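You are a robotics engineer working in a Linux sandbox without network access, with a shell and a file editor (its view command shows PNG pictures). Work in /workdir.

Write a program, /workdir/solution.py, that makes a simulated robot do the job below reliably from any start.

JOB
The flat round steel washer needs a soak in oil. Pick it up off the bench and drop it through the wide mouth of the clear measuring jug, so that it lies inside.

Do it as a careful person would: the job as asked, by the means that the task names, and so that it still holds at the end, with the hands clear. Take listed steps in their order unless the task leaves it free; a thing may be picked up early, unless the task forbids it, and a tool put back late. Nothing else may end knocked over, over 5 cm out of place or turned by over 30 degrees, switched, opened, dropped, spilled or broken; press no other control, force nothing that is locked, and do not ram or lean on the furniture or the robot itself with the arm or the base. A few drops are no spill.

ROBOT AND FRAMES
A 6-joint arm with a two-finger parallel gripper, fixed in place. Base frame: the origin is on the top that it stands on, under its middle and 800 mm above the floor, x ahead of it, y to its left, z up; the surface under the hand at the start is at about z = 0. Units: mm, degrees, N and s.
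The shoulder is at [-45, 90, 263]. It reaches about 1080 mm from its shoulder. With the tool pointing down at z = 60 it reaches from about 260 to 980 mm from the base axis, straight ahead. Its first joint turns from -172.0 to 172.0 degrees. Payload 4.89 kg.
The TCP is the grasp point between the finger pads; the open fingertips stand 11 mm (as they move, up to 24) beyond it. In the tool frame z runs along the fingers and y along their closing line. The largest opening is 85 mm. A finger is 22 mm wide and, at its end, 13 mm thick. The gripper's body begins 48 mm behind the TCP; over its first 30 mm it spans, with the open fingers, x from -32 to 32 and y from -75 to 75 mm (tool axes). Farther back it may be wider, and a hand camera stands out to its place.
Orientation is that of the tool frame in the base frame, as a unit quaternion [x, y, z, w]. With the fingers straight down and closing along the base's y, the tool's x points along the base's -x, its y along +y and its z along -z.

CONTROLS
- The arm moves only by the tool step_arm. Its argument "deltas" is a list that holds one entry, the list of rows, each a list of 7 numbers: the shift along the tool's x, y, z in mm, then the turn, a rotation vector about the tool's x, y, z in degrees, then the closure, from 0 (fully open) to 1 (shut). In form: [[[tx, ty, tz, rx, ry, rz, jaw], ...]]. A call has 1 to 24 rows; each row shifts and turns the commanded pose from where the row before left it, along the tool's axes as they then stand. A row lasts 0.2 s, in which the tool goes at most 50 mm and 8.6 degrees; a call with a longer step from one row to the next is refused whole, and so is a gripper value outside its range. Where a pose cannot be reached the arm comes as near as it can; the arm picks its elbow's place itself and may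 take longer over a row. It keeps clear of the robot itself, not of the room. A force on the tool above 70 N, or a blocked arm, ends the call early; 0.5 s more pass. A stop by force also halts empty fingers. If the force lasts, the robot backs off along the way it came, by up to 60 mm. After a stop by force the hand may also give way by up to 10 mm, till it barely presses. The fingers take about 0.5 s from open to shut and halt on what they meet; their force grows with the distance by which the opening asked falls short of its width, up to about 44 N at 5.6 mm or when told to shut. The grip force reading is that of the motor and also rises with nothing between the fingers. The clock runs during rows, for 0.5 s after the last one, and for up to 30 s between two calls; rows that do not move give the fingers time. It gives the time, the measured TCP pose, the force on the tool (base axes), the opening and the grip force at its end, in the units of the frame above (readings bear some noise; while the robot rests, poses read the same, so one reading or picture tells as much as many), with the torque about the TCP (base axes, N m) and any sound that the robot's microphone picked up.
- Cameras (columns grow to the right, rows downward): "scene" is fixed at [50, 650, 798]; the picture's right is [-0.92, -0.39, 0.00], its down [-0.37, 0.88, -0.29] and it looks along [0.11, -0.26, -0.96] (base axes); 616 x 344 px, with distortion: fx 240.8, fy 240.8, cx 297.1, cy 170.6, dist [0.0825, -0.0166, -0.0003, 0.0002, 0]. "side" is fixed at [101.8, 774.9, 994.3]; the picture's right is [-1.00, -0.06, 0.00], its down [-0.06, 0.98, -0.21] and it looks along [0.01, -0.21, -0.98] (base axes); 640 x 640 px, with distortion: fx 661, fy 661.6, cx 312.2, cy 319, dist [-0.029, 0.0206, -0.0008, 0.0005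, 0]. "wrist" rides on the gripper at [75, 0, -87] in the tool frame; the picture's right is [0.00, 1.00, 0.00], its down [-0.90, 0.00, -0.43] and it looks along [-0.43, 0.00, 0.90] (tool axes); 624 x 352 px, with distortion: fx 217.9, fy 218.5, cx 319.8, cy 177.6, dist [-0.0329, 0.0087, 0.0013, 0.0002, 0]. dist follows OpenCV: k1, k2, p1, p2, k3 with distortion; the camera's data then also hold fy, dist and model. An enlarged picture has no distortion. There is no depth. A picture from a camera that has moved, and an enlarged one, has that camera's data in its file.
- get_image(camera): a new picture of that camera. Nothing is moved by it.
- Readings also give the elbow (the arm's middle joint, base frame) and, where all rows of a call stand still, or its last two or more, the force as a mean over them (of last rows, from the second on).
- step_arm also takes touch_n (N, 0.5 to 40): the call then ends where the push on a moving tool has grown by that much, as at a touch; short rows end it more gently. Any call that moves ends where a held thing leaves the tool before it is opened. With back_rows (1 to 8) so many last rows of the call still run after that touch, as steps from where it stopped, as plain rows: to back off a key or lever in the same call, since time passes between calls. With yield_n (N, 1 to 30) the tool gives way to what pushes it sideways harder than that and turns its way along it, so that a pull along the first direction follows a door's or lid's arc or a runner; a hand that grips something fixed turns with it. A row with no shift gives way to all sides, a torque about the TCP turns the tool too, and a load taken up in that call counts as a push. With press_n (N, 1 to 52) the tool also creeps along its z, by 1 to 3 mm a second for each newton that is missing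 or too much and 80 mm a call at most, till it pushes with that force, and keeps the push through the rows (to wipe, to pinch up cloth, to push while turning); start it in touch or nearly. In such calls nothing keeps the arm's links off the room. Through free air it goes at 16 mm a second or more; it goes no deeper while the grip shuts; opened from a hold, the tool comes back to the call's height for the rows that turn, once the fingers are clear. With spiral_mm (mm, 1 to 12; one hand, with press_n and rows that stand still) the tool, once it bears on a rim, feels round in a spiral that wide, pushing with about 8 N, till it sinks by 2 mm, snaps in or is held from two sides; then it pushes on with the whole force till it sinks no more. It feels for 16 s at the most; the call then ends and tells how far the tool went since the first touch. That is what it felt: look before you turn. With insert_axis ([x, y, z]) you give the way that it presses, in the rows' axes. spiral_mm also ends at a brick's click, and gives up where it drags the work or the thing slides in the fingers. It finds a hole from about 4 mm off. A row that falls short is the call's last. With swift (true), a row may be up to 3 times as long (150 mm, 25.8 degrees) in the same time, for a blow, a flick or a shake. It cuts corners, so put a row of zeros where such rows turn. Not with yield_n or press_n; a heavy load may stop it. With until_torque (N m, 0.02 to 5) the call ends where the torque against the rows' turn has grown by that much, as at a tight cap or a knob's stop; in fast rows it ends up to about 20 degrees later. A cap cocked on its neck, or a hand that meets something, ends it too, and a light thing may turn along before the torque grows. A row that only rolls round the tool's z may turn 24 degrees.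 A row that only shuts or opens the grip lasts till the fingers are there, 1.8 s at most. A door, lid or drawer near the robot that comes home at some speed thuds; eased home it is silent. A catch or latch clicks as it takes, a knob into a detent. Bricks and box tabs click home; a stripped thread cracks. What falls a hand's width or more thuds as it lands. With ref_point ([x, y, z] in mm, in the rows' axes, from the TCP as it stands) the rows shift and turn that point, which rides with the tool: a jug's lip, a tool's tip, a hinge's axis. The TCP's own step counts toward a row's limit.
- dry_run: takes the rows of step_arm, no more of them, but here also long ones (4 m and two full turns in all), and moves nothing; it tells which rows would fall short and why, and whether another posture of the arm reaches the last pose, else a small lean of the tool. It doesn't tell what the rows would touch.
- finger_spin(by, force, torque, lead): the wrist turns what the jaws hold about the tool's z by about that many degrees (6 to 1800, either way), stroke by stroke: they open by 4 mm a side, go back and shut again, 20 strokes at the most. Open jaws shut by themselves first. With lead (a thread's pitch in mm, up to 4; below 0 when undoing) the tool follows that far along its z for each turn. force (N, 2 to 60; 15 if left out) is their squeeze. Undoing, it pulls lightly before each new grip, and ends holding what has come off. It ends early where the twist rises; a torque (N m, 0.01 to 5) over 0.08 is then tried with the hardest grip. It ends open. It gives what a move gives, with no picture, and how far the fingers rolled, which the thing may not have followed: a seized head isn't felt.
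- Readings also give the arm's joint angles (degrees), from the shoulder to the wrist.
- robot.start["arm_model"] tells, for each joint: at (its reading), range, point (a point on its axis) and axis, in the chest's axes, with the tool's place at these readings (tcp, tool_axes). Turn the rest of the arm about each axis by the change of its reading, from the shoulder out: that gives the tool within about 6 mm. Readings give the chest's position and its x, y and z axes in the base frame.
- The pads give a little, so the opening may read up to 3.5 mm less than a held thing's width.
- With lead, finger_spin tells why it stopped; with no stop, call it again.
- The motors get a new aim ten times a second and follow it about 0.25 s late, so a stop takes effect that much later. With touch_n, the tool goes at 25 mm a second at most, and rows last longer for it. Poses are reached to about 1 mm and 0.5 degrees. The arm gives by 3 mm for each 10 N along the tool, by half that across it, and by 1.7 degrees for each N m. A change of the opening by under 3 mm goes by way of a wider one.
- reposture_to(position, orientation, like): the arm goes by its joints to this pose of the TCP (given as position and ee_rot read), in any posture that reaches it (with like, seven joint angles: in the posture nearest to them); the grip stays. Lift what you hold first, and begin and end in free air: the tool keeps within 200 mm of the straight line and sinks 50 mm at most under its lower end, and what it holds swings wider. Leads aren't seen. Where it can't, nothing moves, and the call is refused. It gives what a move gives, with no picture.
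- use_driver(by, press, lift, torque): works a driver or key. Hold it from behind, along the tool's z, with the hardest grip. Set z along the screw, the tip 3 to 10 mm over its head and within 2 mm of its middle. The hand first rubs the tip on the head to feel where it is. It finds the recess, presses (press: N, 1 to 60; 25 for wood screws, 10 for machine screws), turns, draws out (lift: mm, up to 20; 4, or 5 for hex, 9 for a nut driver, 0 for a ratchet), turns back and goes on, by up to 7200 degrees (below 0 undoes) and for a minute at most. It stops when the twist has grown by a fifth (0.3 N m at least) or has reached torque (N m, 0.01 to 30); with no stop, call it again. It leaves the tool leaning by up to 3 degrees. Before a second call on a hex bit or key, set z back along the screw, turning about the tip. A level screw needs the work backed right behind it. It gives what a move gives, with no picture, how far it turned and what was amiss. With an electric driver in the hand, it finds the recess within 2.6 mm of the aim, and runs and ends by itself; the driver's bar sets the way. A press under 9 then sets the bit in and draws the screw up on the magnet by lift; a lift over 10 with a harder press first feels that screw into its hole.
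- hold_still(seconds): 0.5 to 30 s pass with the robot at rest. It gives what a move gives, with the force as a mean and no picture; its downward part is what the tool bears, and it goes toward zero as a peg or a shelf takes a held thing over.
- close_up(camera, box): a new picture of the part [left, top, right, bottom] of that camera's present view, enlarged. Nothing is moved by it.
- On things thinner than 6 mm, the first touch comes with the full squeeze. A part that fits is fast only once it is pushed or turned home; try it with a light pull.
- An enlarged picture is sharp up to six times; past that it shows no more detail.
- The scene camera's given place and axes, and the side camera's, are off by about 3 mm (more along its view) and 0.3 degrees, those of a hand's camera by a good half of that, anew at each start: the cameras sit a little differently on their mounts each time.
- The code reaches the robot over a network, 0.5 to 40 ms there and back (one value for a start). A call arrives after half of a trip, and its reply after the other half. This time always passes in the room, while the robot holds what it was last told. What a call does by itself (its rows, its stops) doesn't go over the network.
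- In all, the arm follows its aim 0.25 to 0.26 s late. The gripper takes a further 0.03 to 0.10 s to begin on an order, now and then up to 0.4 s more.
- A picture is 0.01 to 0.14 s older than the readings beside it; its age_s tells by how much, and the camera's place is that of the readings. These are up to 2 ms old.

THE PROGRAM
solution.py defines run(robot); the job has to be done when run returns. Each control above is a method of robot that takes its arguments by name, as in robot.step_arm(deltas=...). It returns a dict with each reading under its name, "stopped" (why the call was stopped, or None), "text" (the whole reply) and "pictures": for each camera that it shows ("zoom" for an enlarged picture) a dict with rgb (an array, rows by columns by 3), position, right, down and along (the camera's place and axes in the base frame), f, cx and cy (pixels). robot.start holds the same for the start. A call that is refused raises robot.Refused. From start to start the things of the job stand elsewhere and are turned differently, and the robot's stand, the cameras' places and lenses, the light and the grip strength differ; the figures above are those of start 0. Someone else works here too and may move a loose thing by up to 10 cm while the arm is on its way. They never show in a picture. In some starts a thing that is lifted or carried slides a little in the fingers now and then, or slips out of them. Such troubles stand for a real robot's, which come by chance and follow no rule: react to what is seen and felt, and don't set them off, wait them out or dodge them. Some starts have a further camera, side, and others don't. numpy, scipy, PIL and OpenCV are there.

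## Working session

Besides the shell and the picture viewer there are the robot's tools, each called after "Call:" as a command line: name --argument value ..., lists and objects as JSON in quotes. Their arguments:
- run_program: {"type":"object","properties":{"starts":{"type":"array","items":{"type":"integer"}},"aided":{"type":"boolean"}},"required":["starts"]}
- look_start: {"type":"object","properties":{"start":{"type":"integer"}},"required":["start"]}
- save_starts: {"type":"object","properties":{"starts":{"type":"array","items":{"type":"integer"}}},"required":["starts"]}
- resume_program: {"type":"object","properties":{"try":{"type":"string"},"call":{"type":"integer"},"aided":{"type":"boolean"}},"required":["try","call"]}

Start 0 reads:
time_s: 0.0
position: [335.9, 526.9, 403.9]
ee_rot: [0.001, 1.0, -0.001, 0.0]
contact_force: [-0.1, 0.8, 0.6]
moment: [0.0, -0.01, -0.06]
grip_width: 85.3
grip_force: 0.0
joint angles: [49.4, 12.1, 0.0, 82.7, 94.7, 90.0, 49.4]
elbow: [115.3, 74.3, 677.0]
chest position: [-0.0, -0.1, 263.1]
chest axes: [[1.0, -0.0002, 0.0], [0.0002, 1.0, 0.0], [0.0, 0.0, 1.0]]
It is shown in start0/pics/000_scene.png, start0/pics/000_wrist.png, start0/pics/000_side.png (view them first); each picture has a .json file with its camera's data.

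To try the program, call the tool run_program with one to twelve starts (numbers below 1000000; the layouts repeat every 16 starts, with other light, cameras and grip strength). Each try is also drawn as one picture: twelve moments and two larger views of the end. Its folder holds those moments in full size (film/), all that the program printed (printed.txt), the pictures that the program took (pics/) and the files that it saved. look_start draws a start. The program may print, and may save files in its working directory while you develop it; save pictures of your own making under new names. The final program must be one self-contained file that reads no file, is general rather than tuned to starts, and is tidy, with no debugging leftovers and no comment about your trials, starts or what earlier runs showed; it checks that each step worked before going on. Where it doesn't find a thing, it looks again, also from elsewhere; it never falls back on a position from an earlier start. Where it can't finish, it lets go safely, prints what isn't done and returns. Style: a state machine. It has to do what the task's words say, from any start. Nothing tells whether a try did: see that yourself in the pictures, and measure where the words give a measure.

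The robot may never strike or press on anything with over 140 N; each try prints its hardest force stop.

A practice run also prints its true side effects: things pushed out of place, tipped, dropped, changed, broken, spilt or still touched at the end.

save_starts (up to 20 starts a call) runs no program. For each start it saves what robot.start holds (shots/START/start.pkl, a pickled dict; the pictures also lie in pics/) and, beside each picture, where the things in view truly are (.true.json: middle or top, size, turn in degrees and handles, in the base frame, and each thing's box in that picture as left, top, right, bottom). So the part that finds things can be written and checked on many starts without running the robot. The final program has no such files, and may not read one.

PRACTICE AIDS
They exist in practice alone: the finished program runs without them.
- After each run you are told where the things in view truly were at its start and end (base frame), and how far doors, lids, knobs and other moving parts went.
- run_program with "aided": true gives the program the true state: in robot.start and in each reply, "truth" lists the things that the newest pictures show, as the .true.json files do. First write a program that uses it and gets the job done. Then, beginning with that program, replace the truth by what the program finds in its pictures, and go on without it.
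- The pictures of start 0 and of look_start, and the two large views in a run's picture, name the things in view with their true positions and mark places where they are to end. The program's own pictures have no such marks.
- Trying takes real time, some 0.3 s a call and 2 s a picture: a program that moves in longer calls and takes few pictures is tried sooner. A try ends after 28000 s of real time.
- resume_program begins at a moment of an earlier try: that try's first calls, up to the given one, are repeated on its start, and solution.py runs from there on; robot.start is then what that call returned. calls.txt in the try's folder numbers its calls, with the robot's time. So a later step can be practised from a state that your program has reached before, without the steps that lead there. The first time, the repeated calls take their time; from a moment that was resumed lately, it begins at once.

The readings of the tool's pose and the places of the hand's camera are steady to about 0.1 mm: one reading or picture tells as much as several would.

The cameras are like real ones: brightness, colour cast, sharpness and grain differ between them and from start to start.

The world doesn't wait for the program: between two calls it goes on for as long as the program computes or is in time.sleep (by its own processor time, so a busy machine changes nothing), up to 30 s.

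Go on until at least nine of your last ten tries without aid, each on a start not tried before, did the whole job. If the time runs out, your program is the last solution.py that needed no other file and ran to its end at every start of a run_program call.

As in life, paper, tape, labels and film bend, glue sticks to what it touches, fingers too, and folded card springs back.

```bash
cd /workdir; ls -laR . | head -50; cat start0/pics/*.json; nproc; python3 -V
```

```text
.:
total 16
drwxr-xr-x  4 agent agent 4096 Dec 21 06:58 .
drwxr-xr-x 22 root  root  4096 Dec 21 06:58 ..
drwxr-xr-x  2 agent agent 4096 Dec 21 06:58 pics
drwxr-xr-x  3 agent agent 4096 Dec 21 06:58 start0

./pics:
total 8
drwxr-xr-x 2 agent agent 4096 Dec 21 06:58 .
drwxr-xr-x 4 agent agent 4096 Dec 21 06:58 ..

./start0:
total 12
drwxr-xr-x 3 agent agent 4096 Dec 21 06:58 .
drwxr-xr-x 4 agent agent 4096 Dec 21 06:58 ..
drwxr-xr-x 2 agent agent 4096 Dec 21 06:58 pics

./start0/pics:
total 1032
drwxr-xr-x 2 agent agent   4096 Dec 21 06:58 .
drwxr-xr-x 3 agent agent   4096 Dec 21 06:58 ..
-rw-r--r-- 1 agent agent    272 Jan  1  1970 000_scene.json
-rw-r--r-- 1 agent agent 282078 Jan  1  1970 000_scene.png
-rw-r--r-- 1 agent agent    274 Jan  1  1970 000_side.json
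-rw-r--r-- 1 agent agent 449642 Jan  1  1970 000_side.png
-rw-r--r-- 1 agent agent    270 Jan  1  1970 000_wrist.json
-rw-r--r-- 1 agent agent 302002 Jan  1  1970 000_wrist.png
{"position": [50.0, 650.0, 798.0], "right": [-0.9223, -0.3864, 0.0], "down": [-0.3703, 0.8841, -0.2851], "along": [0.1102, -0.263, -0.9585], "f": 240.8, "cx": 297.1, "cy": 170.6, "fy": 240.8, "dist": [0.0825, -0.0166, -0.0003, 0.0002, 0], "model": "radial", "age_s": 0.03}{"position": [101.8, 774.9, 994.3], "right": [-0.9984, -0.0571, 0.0], "down": [-0.0558, 0.9753, -0.2139], "along": [0.0122, -0.2136, -0.9768], "f": 661.0, "cx": 312.2, "cy": 319.0, "fy": 661.6, "dist": [-0.029, 0.0206, -0.0008, 0.0005, 0], "model": "radial", "age_s": 0.031}{"position": [262.3, 528.3, 490.5], "right": [0.0012, 1.0, -0.0016], "down": [0.9033, -0.0003, 0.4291], "along": [0.429, -0.002, -0.9033], "f": 217.9, "cx": 319.8, "cy": 177.6, "fy": 218.5, "dist": [-0.0329, 0.0087, 0.0013, 0.0002, 0], "model": "radial", "age_s": 0.031}2
Python 3.13.15
```

View /workdir/start0/pics/000_scene.png

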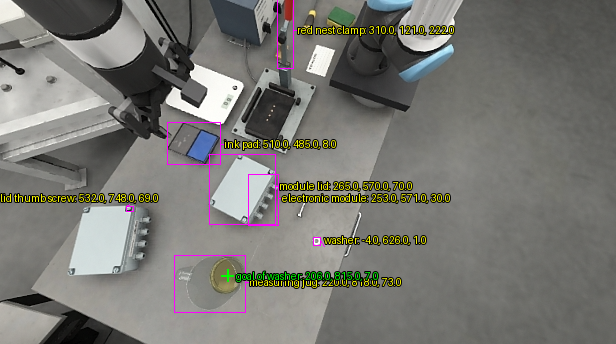

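View /workdir/start0/pics/000_wrist.png

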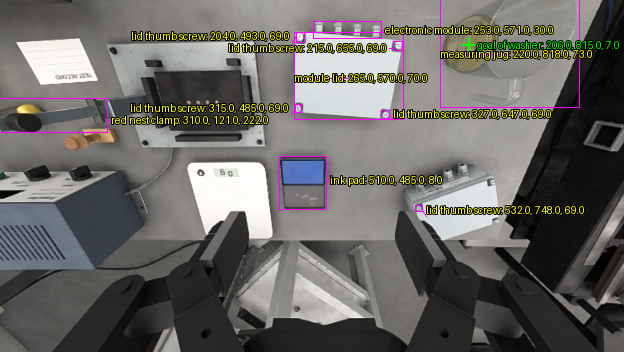

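View /workdir/start0/pics/000_side.png

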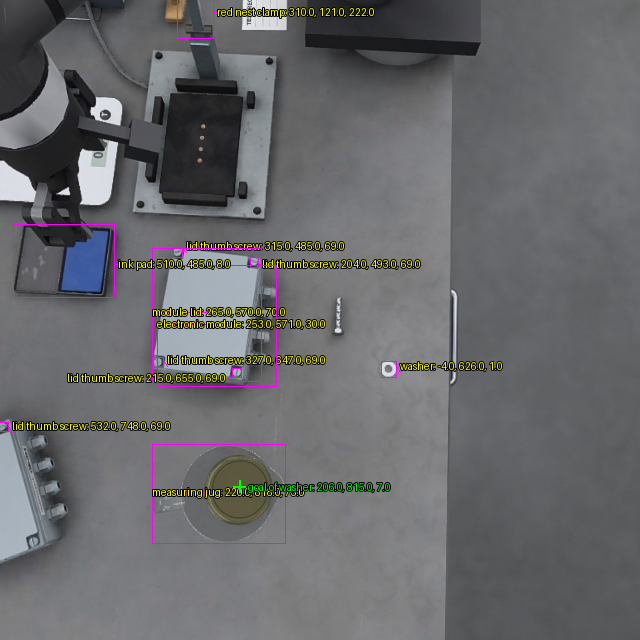

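Call:
save_starts --starts '[0,1,2,3,4,5,6,7,8,9,10,11,12,13,14,15]'

```text
shots/0: start.pkl, pics/000_scene.true.json, pics/000_wrist.true.json, pics/000_side.true.json
shots/1: start.pkl, pics/000_scene.true.json, pics/000_wrist.true.json, pics/000_side.true.json
shots/2: start.pkl, pics/000_scene.true.json, pics/000_wrist.true.json, pics/000_side.true.json
shots/3: start.pkl, pics/000_scene.true.json, pics/000_wrist.true.json, pics/000_side.true.json
shots/4: start.pkl, pics/000_scene.true.json, pics/000_wrist.true.json, pics/000_side.true.json
shots/5: start.pkl, pics/000_scene.true.json, pics/000_wrist.true.json, pics/000_side.true.json
shots/6: start.pkl, pics/000_scene.true.json, pics/000_wrist.true.json, pics/000_side.true.json
shots/7: start.pkl, pics/000_scene.true.json, pics/000_wrist.true.json, pics/000_side.true.json
shots/8: start.pkl, pics/000_scene.true.json, pics/000_wrist.true.json, pics/000_side.true.json
shots/9: start.pkl, pics/000_scene.true.json, pics/000_wrist.true.json, pics/000_side.true.json
shots/10: start.pkl, pics/000_scene.true.json, pics/000_wrist.true.json, pics/000_side.true.json
shots/11: start.pkl, pics/000_scene.true.json, pics/000_wrist.true.json, pics/000_side.true.json
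shots/12: start.pkl, pics/000_scene.true.json, pics/000_wrist.true.json, pics/000_side.true.json
shots/13: start.pkl, pics/000_scene.true.json, pics/000_wrist.true.json, pics/000_side.true.json
shots/14: start.pkl, pics/000_scene.true.json, pics/000_wrist.true.json, pics/000_side.true.json
shots/15: start.pkl, pics/000_scene.true.json, pics/000_wrist.true.json, pics/000_side.true.json
```

```bash
cd /workdir; ls shots/0 shots/0/pics; cat shots/0/pics/000_side.true.json; echo; python3 -c "
import pickle
d=pickle.load(open('shots/0/start.pkl','rb'))
for k,v in d.items():
    if k=='pictures':
        for c,p in v.items(): print(c,{a:(b if a!='rgb' else b.shape) for a,b in p.items()})
    else: print(k,':',v)
"
```

```text
shots/0:
pics
start.pkl

shots/0/pics:
000_scene.json
000_scene.png
000_scene.true.json
000_side.json
000_side.png
000_side.true.json
000_wrist.json
000_wrist.png
000_wrist.true.json
{"time_s": 0.0, "things": [{"name": "washer", "centre": [-4.0, 626.0, 1.0], "size": [24.0, 24.0, 3.0], "yaw": 160.0, "tilt": 0, "foot_top_z": [0.0, 3.0], "box": [381, 361, 396, 377]}, {"name": "measuring jug", "centre": [220.0, 818.0, 73.0], "size": [173.0, 120.0, 145.0], "yaw": 12.0, "tilt": 0, "foot_top_z": [0.0, 145.0], "handles": [[299.0, 835.0, 80.0]], "box": [152, 444, 285, 543]}, {"name": "lid thumb screw", "centre": [315.0, 485.0, 69.0], "size": [12.0, 12.0, 27.0], "yaw": -94.0, "tilt": 0, "foot_top_z": [56.0, 83.0], "box": [173, 248, 182, 257]}, {"name": "module lid", "centre": [265.0, 570.0, 70.0], "size": [180.0, 130.0, 20.0], "yaw": -94.0, "tilt": 0, "foot_top_z": [60.0, 80.0], "box": [152, 248, 261, 381]}, {"name": "lid thumb screw", "centre": [327.0, 647.0, 69.0], "size": [12.0, 12.0, 27.0], "yaw": -94.0, "tilt": 0, "foot_top_z": [56.0, 83.0], "box": [153, 357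, 163, 367]}, {"name": "lid thumb screw", "centre": [204.0, 493.0, 69.0], "size": [12.0, 12.0, 27.0], "yaw": -94.0, "tilt": 0, "foot_top_z": [56.0, 83.0], "box": [250, 257, 258, 267]}, {"name": "lid thumb screw", "centre": [215.0, 655.0, 69.0], "size": [12.0, 12.0, 27.0], "yaw": -94.0, "tilt": 0, "foot_top_z": [56.0, 83.0], "box": [232, 368, 241, 377]}, {"name": "electronic module", "centre": [253.0, 571.0, 30.0], "size": [180.0, 154.0, 60.0], "yaw": -94.0, "tilt": 0, "foot_top_z": [0.0, 60.0], "box": [157, 265, 276, 386]}, {"name": "ink pad", "centre": [510.0, 485.0, 8.0], "size": [110.0, 144.0, 16.0], "yaw": -90.0, "tilt": 0, "foot_top_z": [0.0, 16.0], "box": [13, 224, 114, 297]}, {"name": "lid thumb screw", "centre": [532.0, 748.0, 69.0], "size": [12.0, 12.0, 27.0], "yaw": -66.0, "tilt": 0, "foot_top_z": [56.0, 83.0], "box": [-2, 422, 8, 431]}, {"name": "red nest clamp", "centre": [310.0, 121.0, 222.0], "handles": [[310.0, 93.0, 281.0]], "moves": "turns", "axis": [1.0, 0.0, 0.0], "pivot": [310.0, 145.0, 120.0], "now": 95.0, "shut_open": [-2.0, 95.0], "box": [177, -13, 213, 38]}]}
stopped : None
text : time_s: 0.0
position: [335.9, 526.9, 403.9]
ee_rot: [0.001, 1.0, -0.001, 0.0]
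contact_force: [-0.1, 0.8, 0.6]
moment: [0.0, -0.01, -0.06]
grip_width: 85.3
grip_force: 0.0
joint angles: [49.4, 12.1, 0.0, 82.7, 94.7, 90.0, 49.4]
elbow: [115.3, 74.3, 677.0]
chest position: [-0.0, -0.1, 263.1]
chest axes: [[1.0, -0.0002, 0.0], [0.0002, 1.0, 0.0], [0.0, 0.0, 1.0]]
time_s : 0.0
position : [335.9, 526.9, 403.9]
ee_rot : [0.001, 1.0, -0.001, 0.0]
contact_force : [-0.1, 0.8, 0.6]
moment : [0.0, -0.01, -0.06]
grip_width : 85.3
grip_force : 0.0
joint angles : [49.4, 12.1, 0.0, 82.7, 94.7, 90.0, 49.4]
elbow : [115.3, 74.3, 677.0]
chest position : [-0.0, -0.1, 263.1]
chest axes : [[1.0, -0.0002, 0.0], [0.0002, 1.0, 0.0], [0.0, 0.0, 1.0]]
scene {'position': array([ 50., 650., 798.]), 'right': array([-0.9223, -0.3864,  0.    ]), 'down': array([-0.3703,  0.8841, -0.2851]), 'along': array([ 0.1102, -0.263 , -0.9585]), 'f': 240.8, 'cx': 297.1, 'cy': 170.6, 'fy': 240.8, 'dist': array([ 0.0825, -0.0166, -0.0003,  0.0002,  0.    ]), 'model': 'radial', 'age_s': 0.03, 'rgb': (344, 616, 3)}
wrist {'position': array([262.3, 528.3, 490.5]), 'right': array([ 0.0012,  1.    , -0.0016]), 'down': array([ 9.033e-01, -3.000e-04,  4.291e-01]), 'along': array([ 0.429 , -0.002 , -0.9033]), 'f': 217.9, 'cx': 319.8, 'cy': 177.6, 'fy': 218.5, 'dist': array([-0.0329,  0.0087,  0.0013,  0.0002,  0.    ]), 'model': 'radial', 'age_s': 0.031, 'rgb': (352, 624, 3)}
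side {'position': array([101.8, 774.9, 994.3]), 'right': array([-0.9984, -0.0571,  0.    ]), 'down': array([-0.0558,  0.9753, -0.2139]), 'along': array([ 0.0122, -0.2136, -0.9768]), 'f': 661.0, 'cx': 312.2, 'cy': 319.0, 'fy': 661.6, 'dist': array([-0.029 ,  0.0206, -0.0008,  0.0005,  0.    ]), 'model': 'radial', 'age_s': 0.031, 'rgb': (640, 640, 3)}
arm_model : {'at': [49.36, 12.09, 0.0, 82.71, 94.75, 90.05, 49.43], 'range': [[-170.0, 170.0], [-95.0, 112.0], [0.0, 0.0], [2.0, 164.0], [-66.0, 273.0], [-170.0, 170.0], [-175.0, 175.0]], 'point': [[60.0, 0.0, 0.0], [-44.7, 89.9, 0.0], [-44.7, 89.9, 0.0], [112.6, 72.1, 415.6], [367.0, 368.5, 382.9], [270.7, 451.2, 382.9], [335.8, 527.0, 282.8]], 'axis': [[0.0, 0.0, 1.0], [-0.7588, 0.6513, 0.0], [0.0, 0.0, 0.0], [-0.7588, 0.6513, 0.0], [0.7588, -0.6513, 0.0], [-0.6513, -0.7588, 0.0007], [0.0002, -0.0011, -1.0]], 'slides': [False, False, False, False, False, False, False], 'tcp': [335.8, 526.8, 140.8], 'tool_axes': [[-1.0, 0.0013, -0.0002], [0.0013, 1.0, -0.0011], [0.0002, -0.0011, -1.0]]}
```

```bash
cd /workdir; python3 -c "
import pickle,json,glob,numpy as np,cv2
for s in range(16):
    d=pickle.load(open(f'shots/{s}/start.pkl','rb'))
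    print(s,d['position'],d['ee_rot'],d['joint angles'], d['chest position'])
    for c,p in d['pictures'].items():
        T=json.load(open(f'shots/{s}/pics/000_{c}.true.json'))['things']
        print('   ',c,p['position'],p['along'],p['f'],p['rgb'].shape,[t['name'] for t in T if t['name'] in('washer','measuring jug')])
    al={}
    for c in d['pictures']:
        for t in json.load(open(f'shots/{s}/pics/000_{c}.true.json'))['things']:
            al[t['name']]=t
    for n in ('washer','measuring jug'):
        print('     ',{k:v for k,v in al.get(n,{}).items() if k!='box'})
    print('     ',list(al))
"
```

```text
0 [335.9, 526.9, 403.9] [0.001, 1.0, -0.001, 0.0] [49.4, 12.1, 0.0, 82.7, 94.7, 90.0, 49.4] [-0.0, -0.1, 263.1]
    scene [ 50. 650. 798.] [ 0.1102 -0.263  -0.9585] 240.8 (344, 616, 3) ['washer', 'measuring jug']
    wrist [262.3 528.3 490.5] [ 0.429  -0.002  -0.9033] 217.9 (352, 624, 3) ['washer', 'measuring jug']
    side [101.8 774.9 994.3] [ 0.0122 -0.2136 -0.9768] 661.0 (640, 640, 3) ['washer', 'measuring jug']
      {'name': 'washer', 'centre': [-4.0, 626.0, 1.0], 'size': [24.0, 24.0, 3.0], 'yaw': 160.0, 'tilt': 0, 'foot_top_z': [0.0, 3.0]}
      {'name': 'measuring jug', 'centre': [220.0, 818.0, 73.0], 'size': [173.0, 120.0, 145.0], 'yaw': 12.0, 'tilt': 0, 'foot_top_z': [0.0, 145.0], 'handles': [[299.0, 835.0, 80.0]]}
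      ['washer', 'measuring jug', 'lid thumb screw', 'module lid', 'electronic module', 'ink pad', 'red nest clamp']
1 [279.2, 570.8, 366.2] [0.0, 1.0, 0.0, 0.0] [56.3, 15.0, 0.0, 84.6, 99.6, 90.0, 56.3] [-0.1, 0.0, 262.9]
    scene [ 400. -650.  638.] [0.5961 0.8028 0.0154] 180.4 (344, 616, 3) ['washer', 'measuring jug']
    wrist [204.2 569.3 452.8] [ 4.311e-01  1.000e-04 -9.022e-01] 217.9 (352, 624, 3) ['washer', 'measuring jug']
    side [ 32.3 730.2 972.6] [ 0.0392 -0.0776 -0.9962] 840.6 (640, 640, 3) ['washer', 'measuring jug']
      {'name': 'washer', 'centre': [-20.0, 744.0, 1.0], 'size': [24.0, 24.0, 3.0], 'yaw': 11.0, 'tilt': 0, 'foot_top_z': [0.0, 3.0]}
      {'name': 'measuring jug', 'centre': [118.0, 785.0, 73.0], 'size': [173.0, 120.0, 145.0], 'yaw': -114.0, 'tilt': 0, 'foot_top_z': [0.0, 145.0], 'handles': [[85.0, 711.0, 80.0]]}
      ['washer', 'measuring jug', 'lid thumb screw', 'module lid', 'electronic module', 'ink pad']
2 [419.4, 379.2, 446.2] [0.0, 1.0, 0.0, 0.0] [31.6, 1.8, 0.0, 88.2, 89.9, 90.0, 31.6] [0.1, 0.2, 263.0]
    scene [  50. -500.  798.] [-0.1878  0.8679 -0.4598] 230.3 (344, 616, 3) ['washer', 'measuring jug']
    wrist [346.2 380.4 533.2] [ 4.303e-01  3.000e-04 -9.027e-01] 217.9 (352, 624, 3) ['washer', 'measuring jug']
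    side [809.  250.  976.1] [-0.4114  0.0669 -0.909 ] 761.1 (640, 640, 3) ['washer', 'measuring jug']
      {'name': 'washer', 'centre': [345.0, 405.0, 1.0], 'size': [24.0, 24.0, 3.0], 'yaw': 115.0, 'tilt': 0, 'foot_top_z': [0.0, 3.0]}
      {'name': 'measuring jug', 'centre': [700.0, 312.0, 73.0], 'size': [173.0, 120.0, 145.0], 'yaw': 80.0, 'tilt': 0, 'foot_top_z': [0.0, 145.0], 'handles': [[714.0, 391.0, 80.0]]}
      ['washer', 'measuring jug', 'lid thumb screw']
3 [472.8, 262.1, 449.7] [0.0, 1.0, 0.0, 0.0] [16.5, -2.9, 0.0, 92.3, 89.4, 90.0, 16.5] [0.1, 0.1, 263.0]
    scene [400. 650. 798.] [-0.0525 -0.393  -0.918 ] 201.9 (344, 616, 3) ['washer', 'measuring jug']
    wrist [396.2 262.  536.9] [ 4.320e-01  2.000e-04 -9.019e-01] 217.9 (352, 624, 3) ['washer', 'measuring jug']
    side [ 146.7  607.3 1089.6] [ 0.0617 -0.1891 -0.98  ] 562.9 (640, 640, 3) ['washer', 'measuring jug']
      {'name': 'washer', 'centre': [56.0, 450.0, 1.0], 'size': [24.0, 24.0, 3.0], 'yaw': 45.0, 'tilt': 0, 'foot_top_z': [0.0, 3.0]}
      {'name': 'measuring jug', 'centre': [265.0, 754.0, 73.0], 'size': [173.0, 120.0, 145.0], 'yaw': 171.0, 'tilt': 0, 'foot_top_z': [0.0, 145.0], 'handles': [[185.0, 766.0, 80.0]]}
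      ['washer', 'measuring jug', 'red nest clamp', 'bench scale tare button', 'lid thumb screw', 'bench scale']
4 [302.2, 350.0, 382.2] [-0.001, 1.0, 0.0, 0.0] [37.0, -11.4, 0.0, 109.5, 98.1, 90.0, 36.9] [-0.0, 0.1, 263.0]
    scene [ 50.  500.  798.1] [ 0.3812  0.3513 -0.8551] 211.1 (344, 616, 3) ['washer', 'measuring jug']
    wrist [225.6 350.5 469.4] [ 4.304e-01  4.000e-04 -9.026e-01] 217.9 (352, 624, 3) ['washer', 'measuring jug']
    side [625.2 133.9 977.6] [-0.1601  0.3422 -0.9259] 595.8 (640, 640, 3) ['washer', 'measuring jug']
      {'name': 'washer', 'centre': [358.0, 488.0, 1.0], 'size': [24.0, 24.0, 3.0], 'yaw': -147.0, 'tilt': 0, 'foot_top_z': [0.0, 3.0]}
      {'name': 'measuring jug', 'centre': [712.0, 504.0, 73.0], 'size': [173.0, 120.0, 145.0], 'yaw': 114.0, 'tilt': 0, 'foot_top_z': [0.0, 145.0], 'handles': [[679.0, 577.0, 80.0]]}
      ['washer', 'measuring jug', 'lid thumb screw', 'bolt', 'module lid', 'electronic module']
5 [427.7, 212.5, 446.6] [0.0, 1.0, 0.0, 0.001] [11.6, -12.1, 0.0, 100.6, 88.6, 90.0, 11.6] [0.1, 0.1, 263.0]
    scene [220. 650. 798.] [-0.0826 -0.6715 -0.7364] 201.6 (344, 616, 3) ['washer', 'measuring jug']
    wrist [352.3 214.2 533.4] [ 4.305e-01  5.000e-04 -9.026e-01] 217.9 (352, 624, 3) ['washer', 'measuring jug']
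    side [ 697.3  427.1 1034.8] [-0.2388 -0.0194 -0.9709] 694.6 (640, 640, 3) ['washer', 'measuring jug']
      {'name': 'washer', 'centre': [370.0, 524.0, 1.0], 'size': [24.0, 24.0, 3.0], 'yaw': 47.0, 'tilt': 0, 'foot_top_z': [0.0, 3.0]}
      {'name': 'measuring jug', 'centre': [744.0, 539.0, 73.0], 'size': [173.0, 120.0, 145.0], 'yaw': 89.0, 'tilt': 0, 'foot_top_z': [0.0, 145.0], 'handles': [[746.0, 620.0, 80.0]]}
      ['washer', 'measuring jug', 'lid thumb screw', 'module lid', 'electronic module']
6 [-254.5, 454.5, 440.4] [0.0, 1.0, 0.0, 0.0] [110.7, 6.0, 0.0, 84.5, 90.5, 90.0, 110.7] [-0.0, -0.2, 262.8]
    scene [220.  500.  798.1] [-0.468   0.3735 -0.8009] 207.8 (344, 616, 3) ['washer', 'measuring jug']
    wrist [-330.3  455.7  527. ] [ 4.295e-01  9.000e-04 -9.031e-01] 217.9 (352, 624, 3) ['washer', 'measuring jug']
    side [ 250.5  607.1 1111.2] [-0.234   0.0511 -0.9709] 650.1 (640, 640, 3) ['washer', 'measuring jug']
      {'name': 'washer', 'centre': [30.0, 850.0, 1.0], 'size': [24.0, 24.0, 3.0], 'yaw': 91.0, 'tilt': 0, 'foot_top_z': [0.0, 3.0]}
      {'name': 'measuring jug', 'centre': [305.0, 821.0, 73.0], 'size': [173.0, 120.0, 145.0], 'yaw': 107.0, 'tilt': 0, 'foot_top_z': [0.0, 145.0], 'handles': [[281.0, 898.0, 80.0]]}
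      ['washer', 'measuring jug']
7 [118.7, 438.5, 366.3] [0.0, 1.0, 0.0, 0.0] [64.7, -8.5, 0.0, 109.5, 101.0, 90.0, 64.7] [0.1, 0.1, 263.0]
    scene [400. 500. 638.] [-0.6665 -0.1665 -0.7267] 192.3 (344, 616, 3) ['washer', 'measuring jug']
    wrist [ 44.7 437.2 453. ] [ 0.4296 -0.0011 -0.903 ] 217.9 (352, 624, 3) ['washer', 'measuring jug']
    side [-61.2 727.8 950.1] [ 0.2138 -0.1031 -0.9714] 780.8 (640, 640, 3) ['washer', 'measuring jug']
      {'name': 'washer', 'centre': [-15.0, 719.0, 1.0], 'size': [24.0, 24.0, 3.0], 'yaw': 38.0, 'tilt': 0, 'foot_top_z': [0.0, 3.0]}
      {'name': 'measuring jug', 'centre': [167.0, 782.0, 73.0], 'size': [173.0, 120.0, 145.0], 'yaw': -66.0, 'tilt': 0, 'foot_top_z': [0.0, 145.0], 'handles': [[199.0, 708.0, 80.0]]}
      ['washer', 'measuring jug', 'lid thumb screw', 'module lid', 'electronic module', 'bolt', 'red nest clamp']
8 [103.0, 550.8, 457.8] [0.0, 1.0, 0.0, 0.0] [71.5, 6.0, 0.0, 81.9, 87.9, 90.0, 71.5] [0.0, -0.1, 262.9]
    scene [400.  650.  798.1] [-0.0753 -0.416  -0.9062] 203.2 (344, 616, 3) ['washer', 'measuring jug']
    wrist [ 28.7 552.2 544.7] [ 0.43    0.001  -0.9028] 217.9 (352, 624, 3) ['washer', 'measuring jug']
    side [491.9 705.4 956.2] [-0.4293 -0.0726 -0.9002] 840.6 (640, 640, 3) ['washer', 'measuring jug']
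      {'name': 'washer', 'centre': [149.0, 861.0, 1.0], 'size': [24.0, 24.0, 3.0], 'yaw': 104.0, 'tilt': 0, 'foot_top_z': [0.0, 3.0]}
      {'name': 'measuring jug', 'centre': [230.0, 707.0, 73.0], 'size': [173.0, 120.0, 145.0], 'yaw': 9.0, 'tilt': 0, 'foot_top_z': [0.0, 145.0], 'handles': [[310.0, 719.0, 80.0]]}
      ['washer', 'measuring jug', 'lid thumb screw', 'module lid']
9 [192.1, 502.6, 395.6] [0.0, 1.0, 0.0, 0.0] [60.4, 1.8, 0.0, 95.5, 97.3, 90.0, 60.4] [-0.0, 0.1, 263.0]
    scene [ 400.  -500.   798.1] [-0.1831  0.9097 -0.3727] 241.9 (344, 616, 3) ['washer', 'measuring jug']
    wrist [116.4 501.6 482.7] [ 4.296e-01  9.000e-04 -9.030e-01] 217.9 (352, 624, 3) ['washer', 'measuring jug']
    side [ 226.7  509.8 1319.2] [-0.0605  0.0476 -0.997 ] 840.6 (640, 640, 3) ['washer', 'measuring jug']
      {'name': 'washer', 'centre': [81.0, 663.0, 1.0], 'size': [24.0, 24.0, 3.0], 'yaw': -71.0, 'tilt': 0, 'foot_top_z': [0.0, 3.0]}
      {'name': 'measuring jug', 'centre': [265.0, 669.0, 73.0], 'size': [173.0, 120.0, 145.0], 'yaw': 178.0, 'tilt': 0, 'foot_top_z': [0.0, 145.0], 'handles': [[184.0, 672.0, 80.0]]}
      ['washer', 'measuring jug', 'lid thumb screw', 'module lid', 'electronic module']
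10 [115.4, 416.4, 446.4] [0.0, 1.0, 0.0, 0.0] [63.8, -12.7, 0.0, 101.2, 88.4, 90.0, 63.8] [0.1, 0.1, 262.9]
    scene [ 400. -500.  798.] [-0.2381  0.9164 -0.3218] 260.6 (344, 616, 3) ['washer', 'measuring jug']
    wrist [ 40.5 414.5 533.1] [ 0.4309 -0.0012 -0.9024] 217.9 (352, 624, 3) ['washer', 'measuring jug']
    side [-112.5  680.4 1096.7] [ 0.2098 -0.0888 -0.9737] 506.5 (640, 640, 3) ['washer', 'measuring jug']
      {'name': 'washer', 'centre': [-1.0, 431.0, 1.0], 'size': [24.0, 24.0, 3.0], 'yaw': -114.0, 'tilt': 0, 'foot_top_z': [0.0, 3.0]}
      {'name': 'measuring jug', 'centre': [143.0, 914.0, 73.0], 'size': [173.0, 120.0, 145.0], 'yaw': 135.0, 'tilt': 0, 'foot_top_z': [0.0, 145.0], 'handles': [[85.0, 971.0, 80.0]]}
      ['washer', 'measuring jug', 'lid thumb screw', 'module lid', 'red nest clamp', 'electronic module']
11 [-188.6, 446.6, 377.6] [0.0, 1.0, 0.0, 0.0] [103.9, 0.9, 0.0, 99.1, 100.0, 90.0, 103.9] [0.2, 0.2, 262.9]
    scene [220.  500.  798.1] [-0.3279  0.6183 -0.7143] 180.2 (344, 616, 3) ['washer', 'measuring jug']
    wrist [-262.7  448.   464.5] [ 4.311e-01 -1.000e-04 -9.024e-01] 217.9 (352, 624, 3) ['washer', 'measuring jug']
    side [375.2 634.5 972.6] [-0.4057 -0.0671 -0.9115] 660.4 (640, 640, 3) ['washer', 'measuring jug']
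      {'name': 'washer', 'centre': [104.0, 520.0, 1.0], 'size': [24.0, 24.0, 3.0], 'yaw': 120.0, 'tilt': 0, 'foot_top_z': [0.0, 3.0]}
      {'name': 'measuring jug', 'centre': [213.0, 784.0, 73.0], 'size': [173.0, 120.0, 145.0], 'yaw': -57.0, 'tilt': 0, 'foot_top_z': [0.0, 145.0], 'handles': [[256.0, 716.0, 80.0]]}
      ['washer', 'measuring jug', 'bolt']
12 [412.2, 132.8, 400.8] [0.0, 1.0, 0.0, 0.0] [-0.2, -19.2, 0.0, 112.4, 93.2, 90.0, -0.2] [0.0, 0.1, 263.0]
    scene [  50. -500.  638.] [-0.2808  0.797  -0.5348] 191.7 (344, 616, 3) ['washer', 'measuring jug']
    wrist [336.1 134.5 487.4] [ 0.4294 -0.0019 -0.9031] 217.9 (352, 624, 3) ['washer', 'measuring jug']
    side [ 468.8  521.1 1047.8] [ 0.0324 -0.2561 -0.9661] 714.0 (640, 640, 3) ['washer', 'measuring jug']
      {'name': 'washer', 'centre': [230.0, 317.0, 1.0], 'size': [24.0, 24.0, 3.0], 'yaw': -64.0, 'tilt': 0, 'foot_top_z': [0.0, 3.0]}
      {'name': 'measuring jug', 'centre': [682.0, 366.0, 73.0], 'size': [173.0, 120.0, 145.0], 'yaw': -140.0, 'tilt': 0, 'foot_top_z': [0.0, 145.0], 'handles': [[621.0, 314.0, 80.0]]}
      ['washer', 'measuring jug', 'lid thumb screw', 'module lid', 'red nest clamp', 'electronic module']
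13 [181.5, 608.7, 379.3] [0.0, 1.0, 0.0, 0.0] [66.3, 16.0, 0.0, 81.3, 97.3, 90.0, 66.3] [-0.0, 0.1, 263.0]
    scene [ 50.  650.  638.1] [ 0.2307  0.26   -0.9376] 272.9 (344, 616, 3) ['washer', 'measuring jug']
    wrist [105.3 609.8 466.3] [ 4.316e-01 -2.000e-04 -9.021e-01] 217.9 (352, 624, 3) ['washer', 'measuring jug']
    side [ 82.1 883.5 955.2] [ 0.0574 -0.1729 -0.9833] 741.4 (640, 640, 3) ['washer', 'measuring jug']
      {'name': 'washer', 'centre': [131.0, 721.0, 1.0], 'size': [24.0, 24.0, 3.0], 'yaw': -1.0, 'tilt': 0, 'foot_top_z': [0.0, 3.0]}
      {'name': 'measuring jug', 'centre': [179.0, 880.0, 73.0], 'size': [173.0, 120.0, 145.0], 'yaw': 126.0, 'tilt': 0, 'foot_top_z': [0.0, 145.0], 'handles': [[132.0, 945.0, 80.0]]}
      ['washer', 'measuring jug', 'lid thumb screw', 'module lid', 'electronic module', 'bolt']
14 [-8.9, 597.5, 411.0] [0.0, 1.0, 0.0, 0.0] [83.7, 12.9, 0.0, 80.6, 93.5, 90.0, 83.7] [0.1, 0.2, 262.8]
    scene [400.  650.  798.1] [-0.3747  0.5927 -0.713 ] 200.7 (344, 616, 3) ['washer', 'measuring jug']
    wrist [-82.1 597.5 498. ] [ 4.309e-01 -8.000e-04 -9.024e-01] 217.9 (352, 624, 3) ['washer', 'measuring jug']
    side [ 346.8  877.9 1002.5] [-0.3389 -0.2254 -0.9134] 786.1 (640, 640, 3) ['washer', 'measuring jug']
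      {'name': 'washer', 'centre': [17.0, 536.0, 1.0], 'size': [24.0, 24.0, 3.0], 'yaw': -84.0, 'tilt': 0, 'foot_top_z': [0.0, 3.0]}
      {'name': 'measuring jug', 'centre': [151.0, 895.0, 73.0], 'size': [173.0, 120.0, 145.0], 'yaw': -134.0, 'tilt': 0, 'foot_top_z': [0.0, 145.0], 'handles': [[95.0, 838.0, 80.0]]}
      ['washer', 'measuring jug', 'lid thumb screw', 'module lid', 'bolt']
15 [445.9, 441.4, 409.0] [0.0, 1.0, 0.0, 0.0] [35.6, 10.8, 0.0, 83.5, 94.3, 90.0, 35.6] [0.0, 0.1, 263.1]
    scene [ 400.  -500.   638.1] [ 0.5607  0.7067 -0.4314] 243.7 (344, 616, 3) ['washer', 'measuring jug']
    wrist [372.1 440.9 495.8] [ 4.308e-01  7.000e-04 -9.025e-01] 217.9 (352, 624, 3) ['washer', 'measuring jug']
    side [ 862.9  269.7 1004.9] [-0.3209  0.1622 -0.9331] 727.0 (640, 640, 3) ['washer', 'measuring jug']
      {'name': 'washer', 'centre': [409.0, 503.0, 1.0], 'size': [24.0, 24.0, 3.0], 'yaw': -33.0, 'tilt': 0, 'foot_top_z': [0.0, 3.0]}
      {'name': 'measuring jug', 'centre': [809.0, 376.0, 73.0], 'size': [173.0, 120.0, 145.0], 'yaw': -167.0, 'tilt': 0, 'foot_top_z': [0.0, 145.0], 'handles': [[730.0, 358.0, 80.0]]}
      ['washer', 'measuring jug', 'lid thumb screw', 'bolt']
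```

```bash
cd /workdir; mkdir -p v; cat > mont.py <<'E'
import pickle,json,numpy as np,cv2,sys
def load(s):
    d=pickle.load(open(f'shots/{s}/start.pkl','rb'));return d
def tile(s,c,mark=True):
    d=load(s)
    if c not in d['pictures']: return None
    im=cv2.cvtColor(d['pictures'][c]['rgb'],cv2.COLOR_RGB2BGR).copy()
    for t in json.load(open(f'shots/{s}/pics/000_{c}.true.json'))['things']:
        if mark and t['name'] in('washer','measuring jug'):
            b=t['box'];cv2.rectangle(im,(b[0]-4,b[1]-4),(b[2]+4,b[3]+4),(255,0,255),1)
    cv2.putText(im,str(s),(5,20),0,.7,(0,255,255),2)
    return im
for g in range(4):
    ims=[tile(s,'side') for s in range(4*g,4*g+4)]
    cv2.imwrite(f'v/side{g}.png',np.vstack([np.hstack(ims[:2]),np.hstack(ims[2:])]))
for c in('scene','wrist'):
  for g in range(2):
    ims=[tile(s,c) for s in range(8*g,8*g+8)]
    cv2.imwrite(f'v/{c}{g}.png',np.vstack([np.hstack(ims[i:i+2]) for i in range(0,8,2)]))
E
python3 mont.py
```

```text
Traceback (most recent call last):
  File "/workdir/mont.py", line 18, in <module>
    ims=[tile(s,c) for s in range(8*g,8*g+8)]
         ~~~~^^^^^
  File "/workdir/mont.py", line 10, in tile
    b=t['box'];cv2.rectangle(im,(b[0]-4,b[1]-4),(b[2]+4,b[3]+4),(255,0,255),1)
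      ~^^^^^^^
KeyError: 'box'
```

View /workdir/v/side0.png

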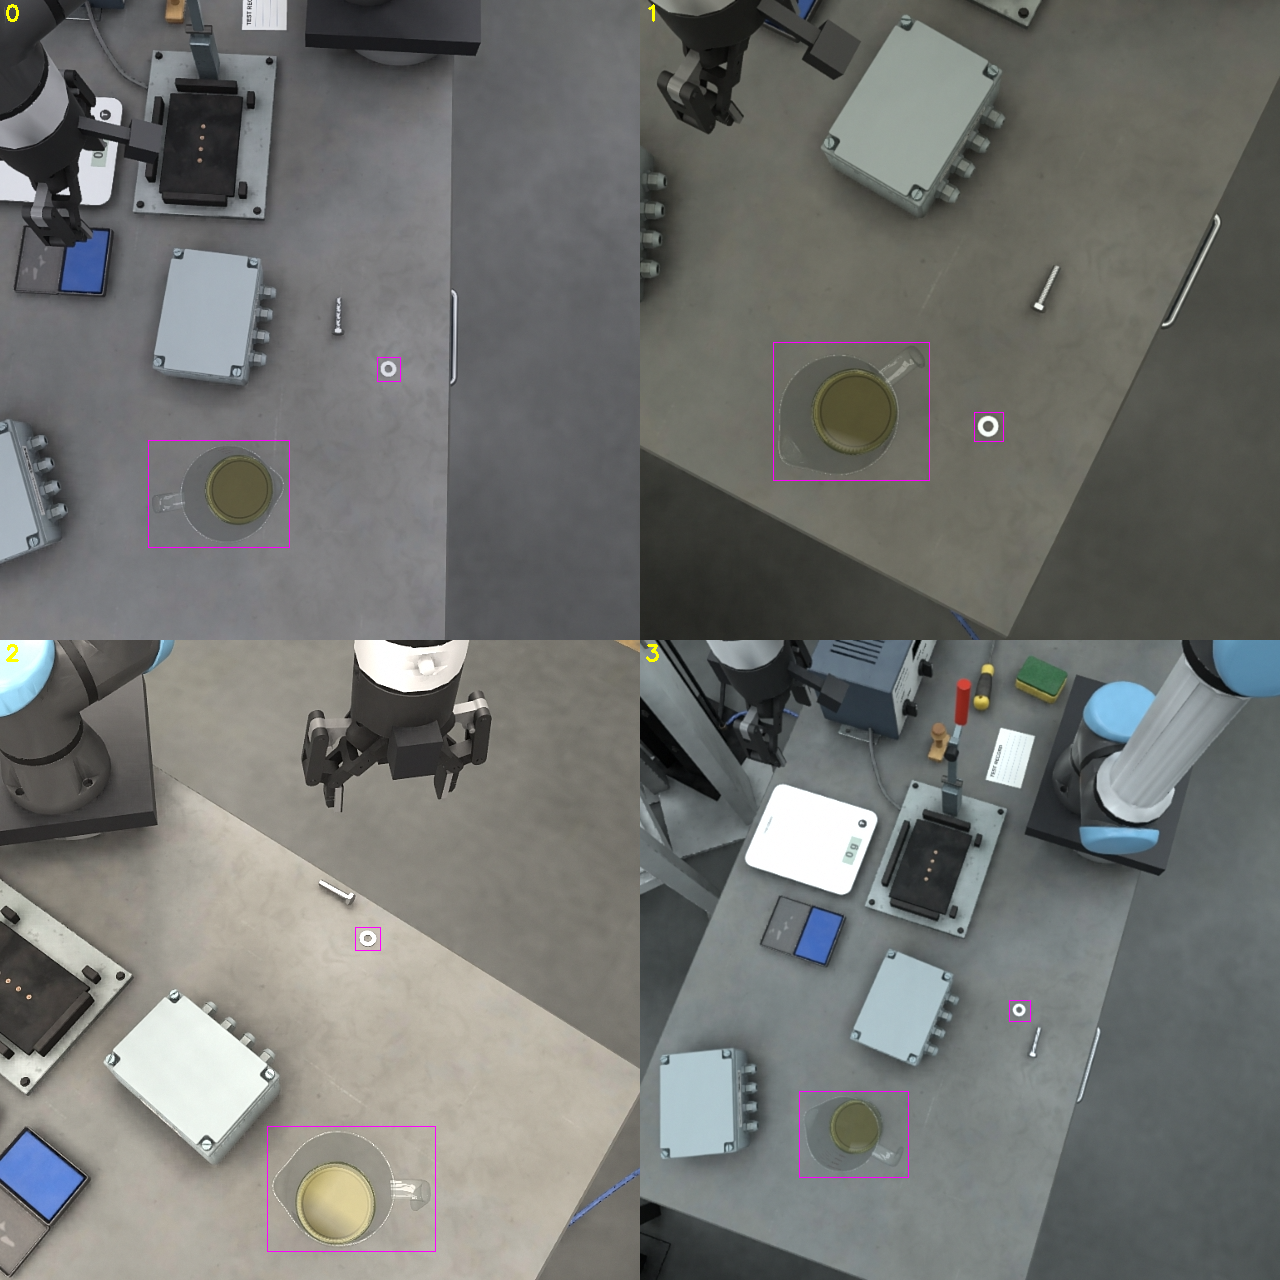

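View /workdir/v/side1.png

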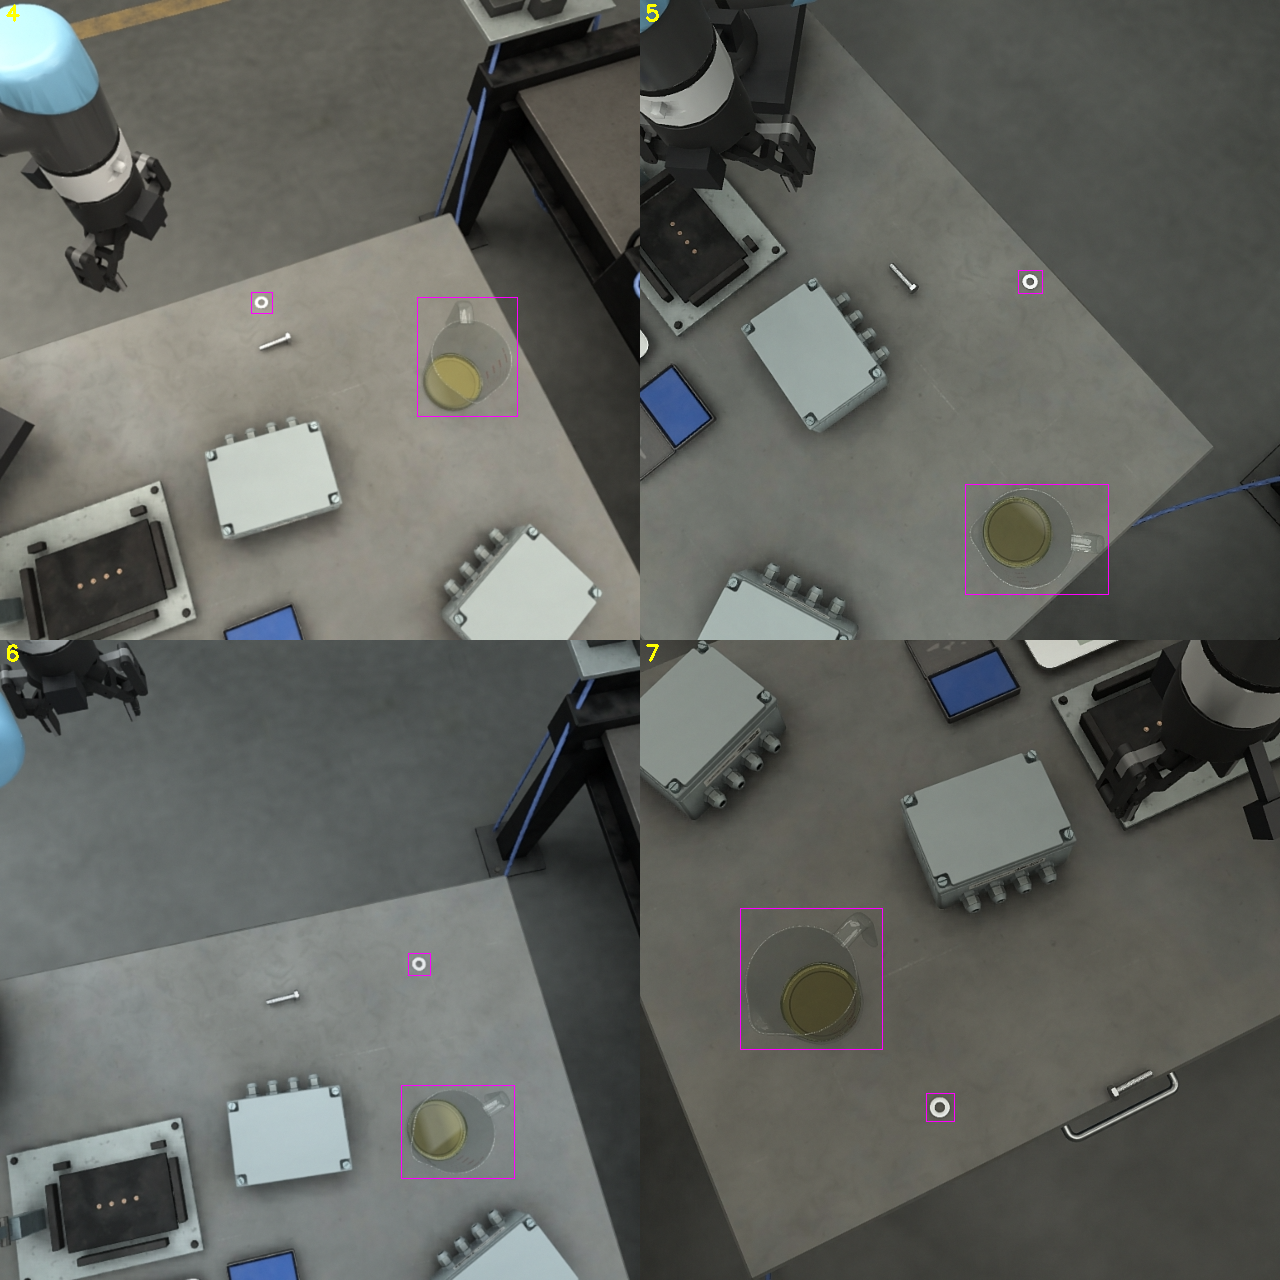

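View /workdir/v/side2.png

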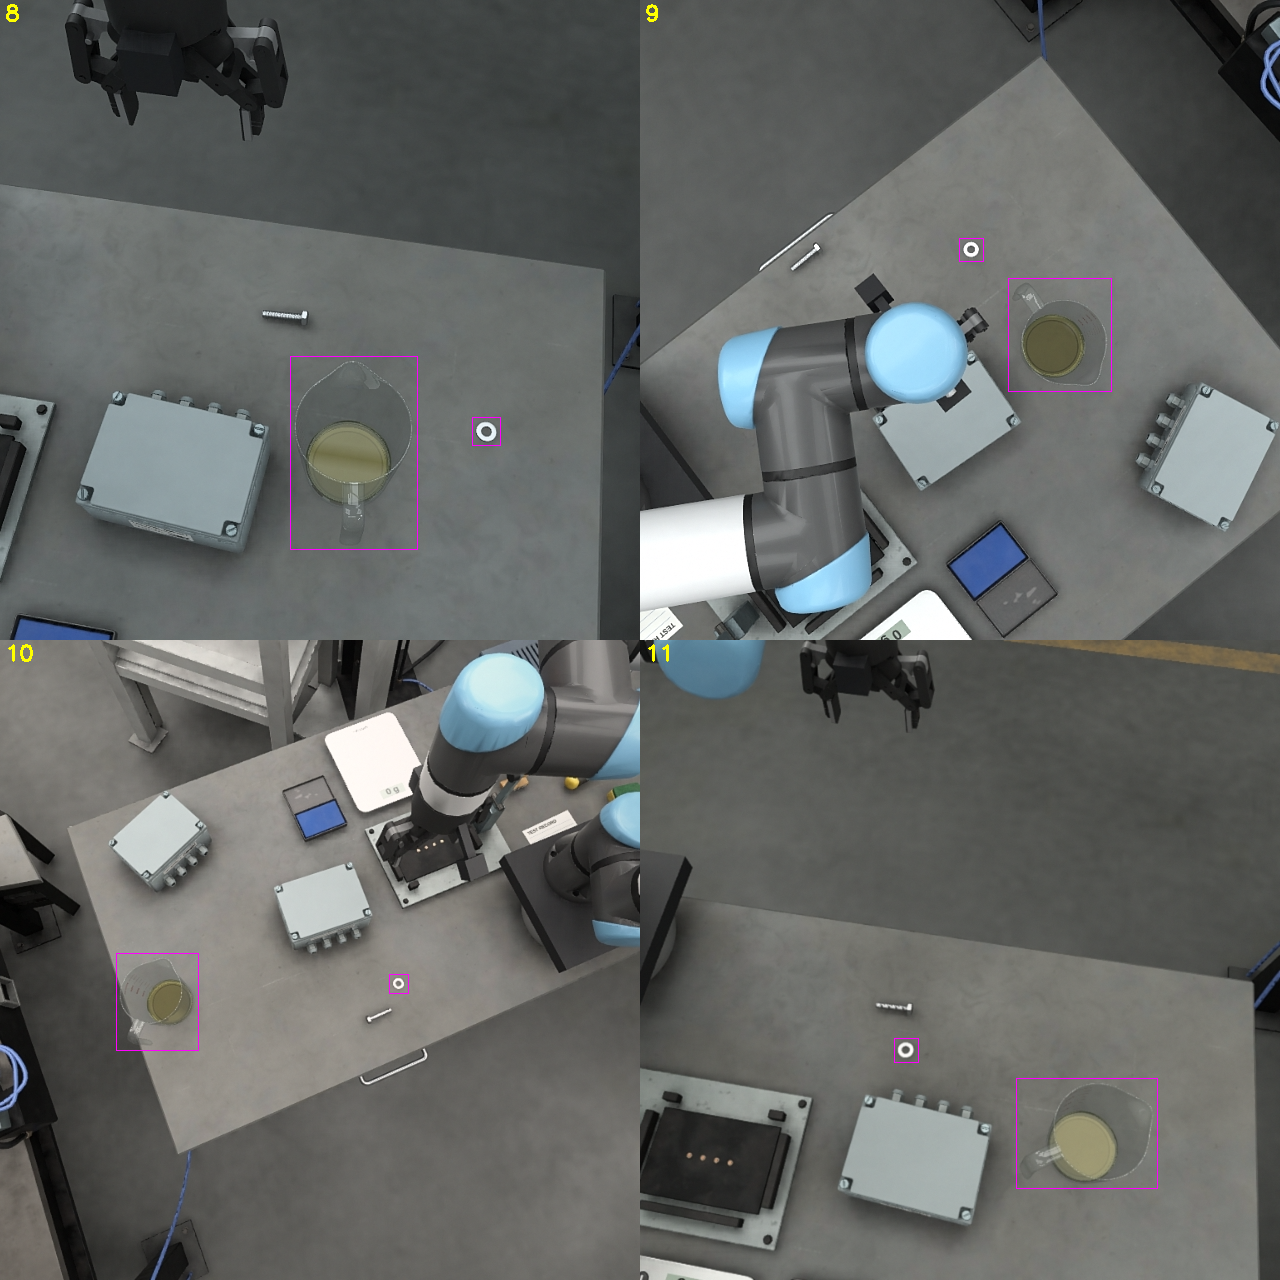

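View /workdir/v/side3.png

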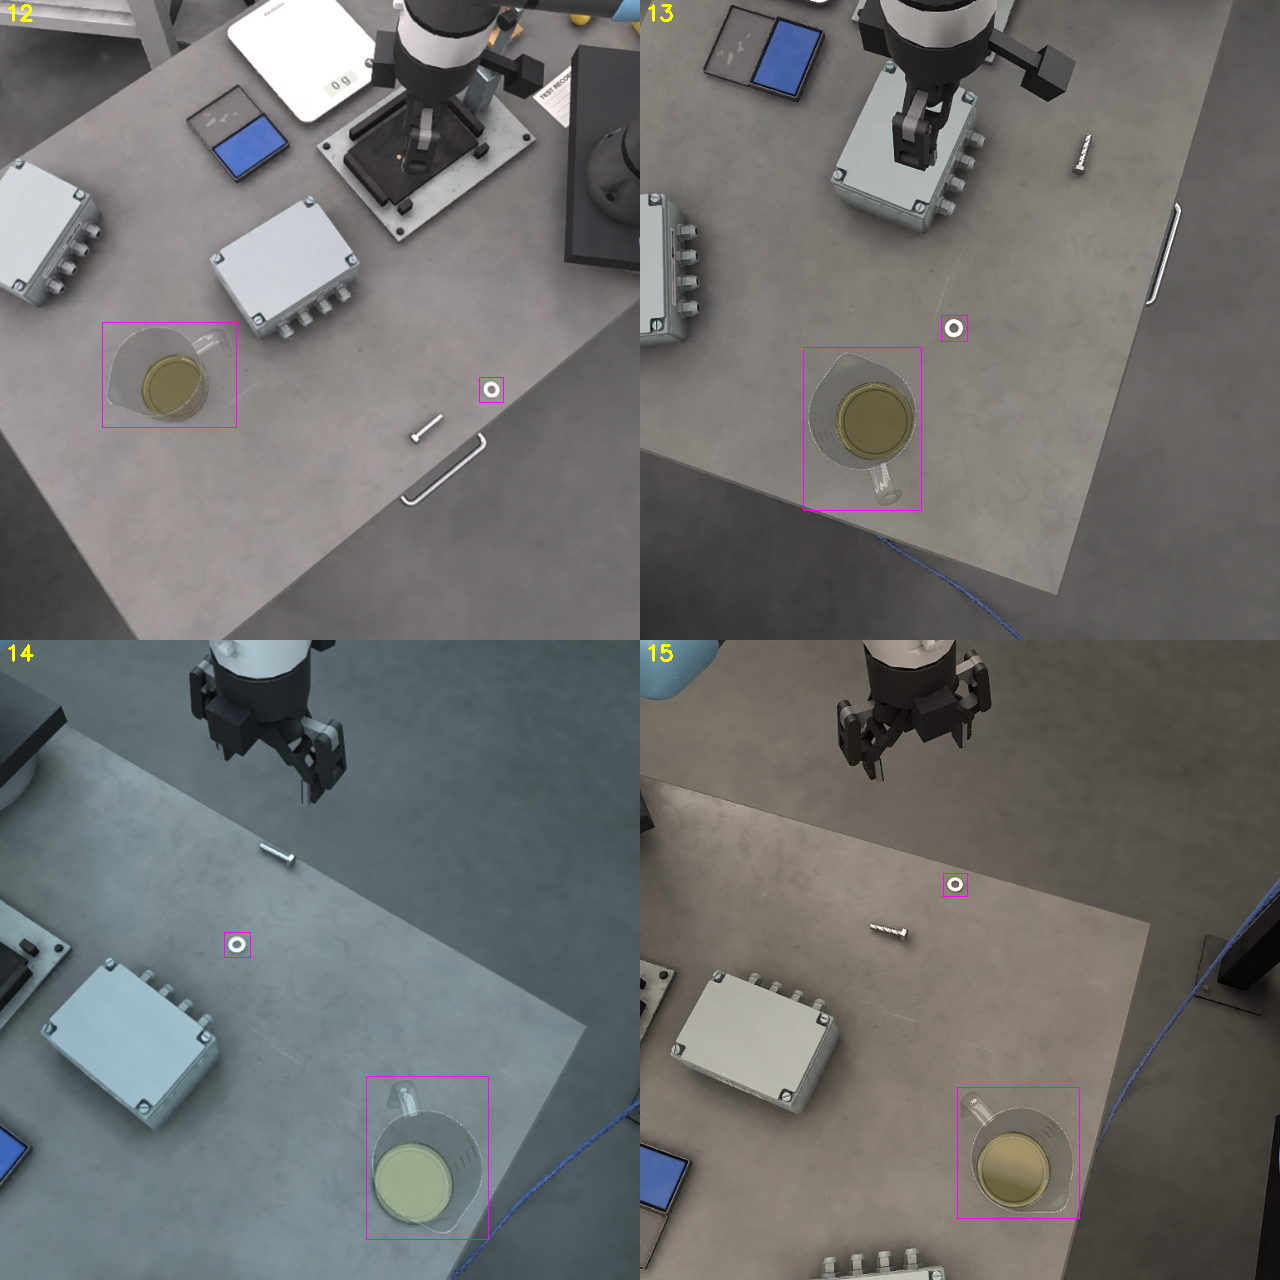

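View /workdir/v/scene0.png

```text
The path /workdir/v/scene0.png does not exist. Please provide a valid path.
```

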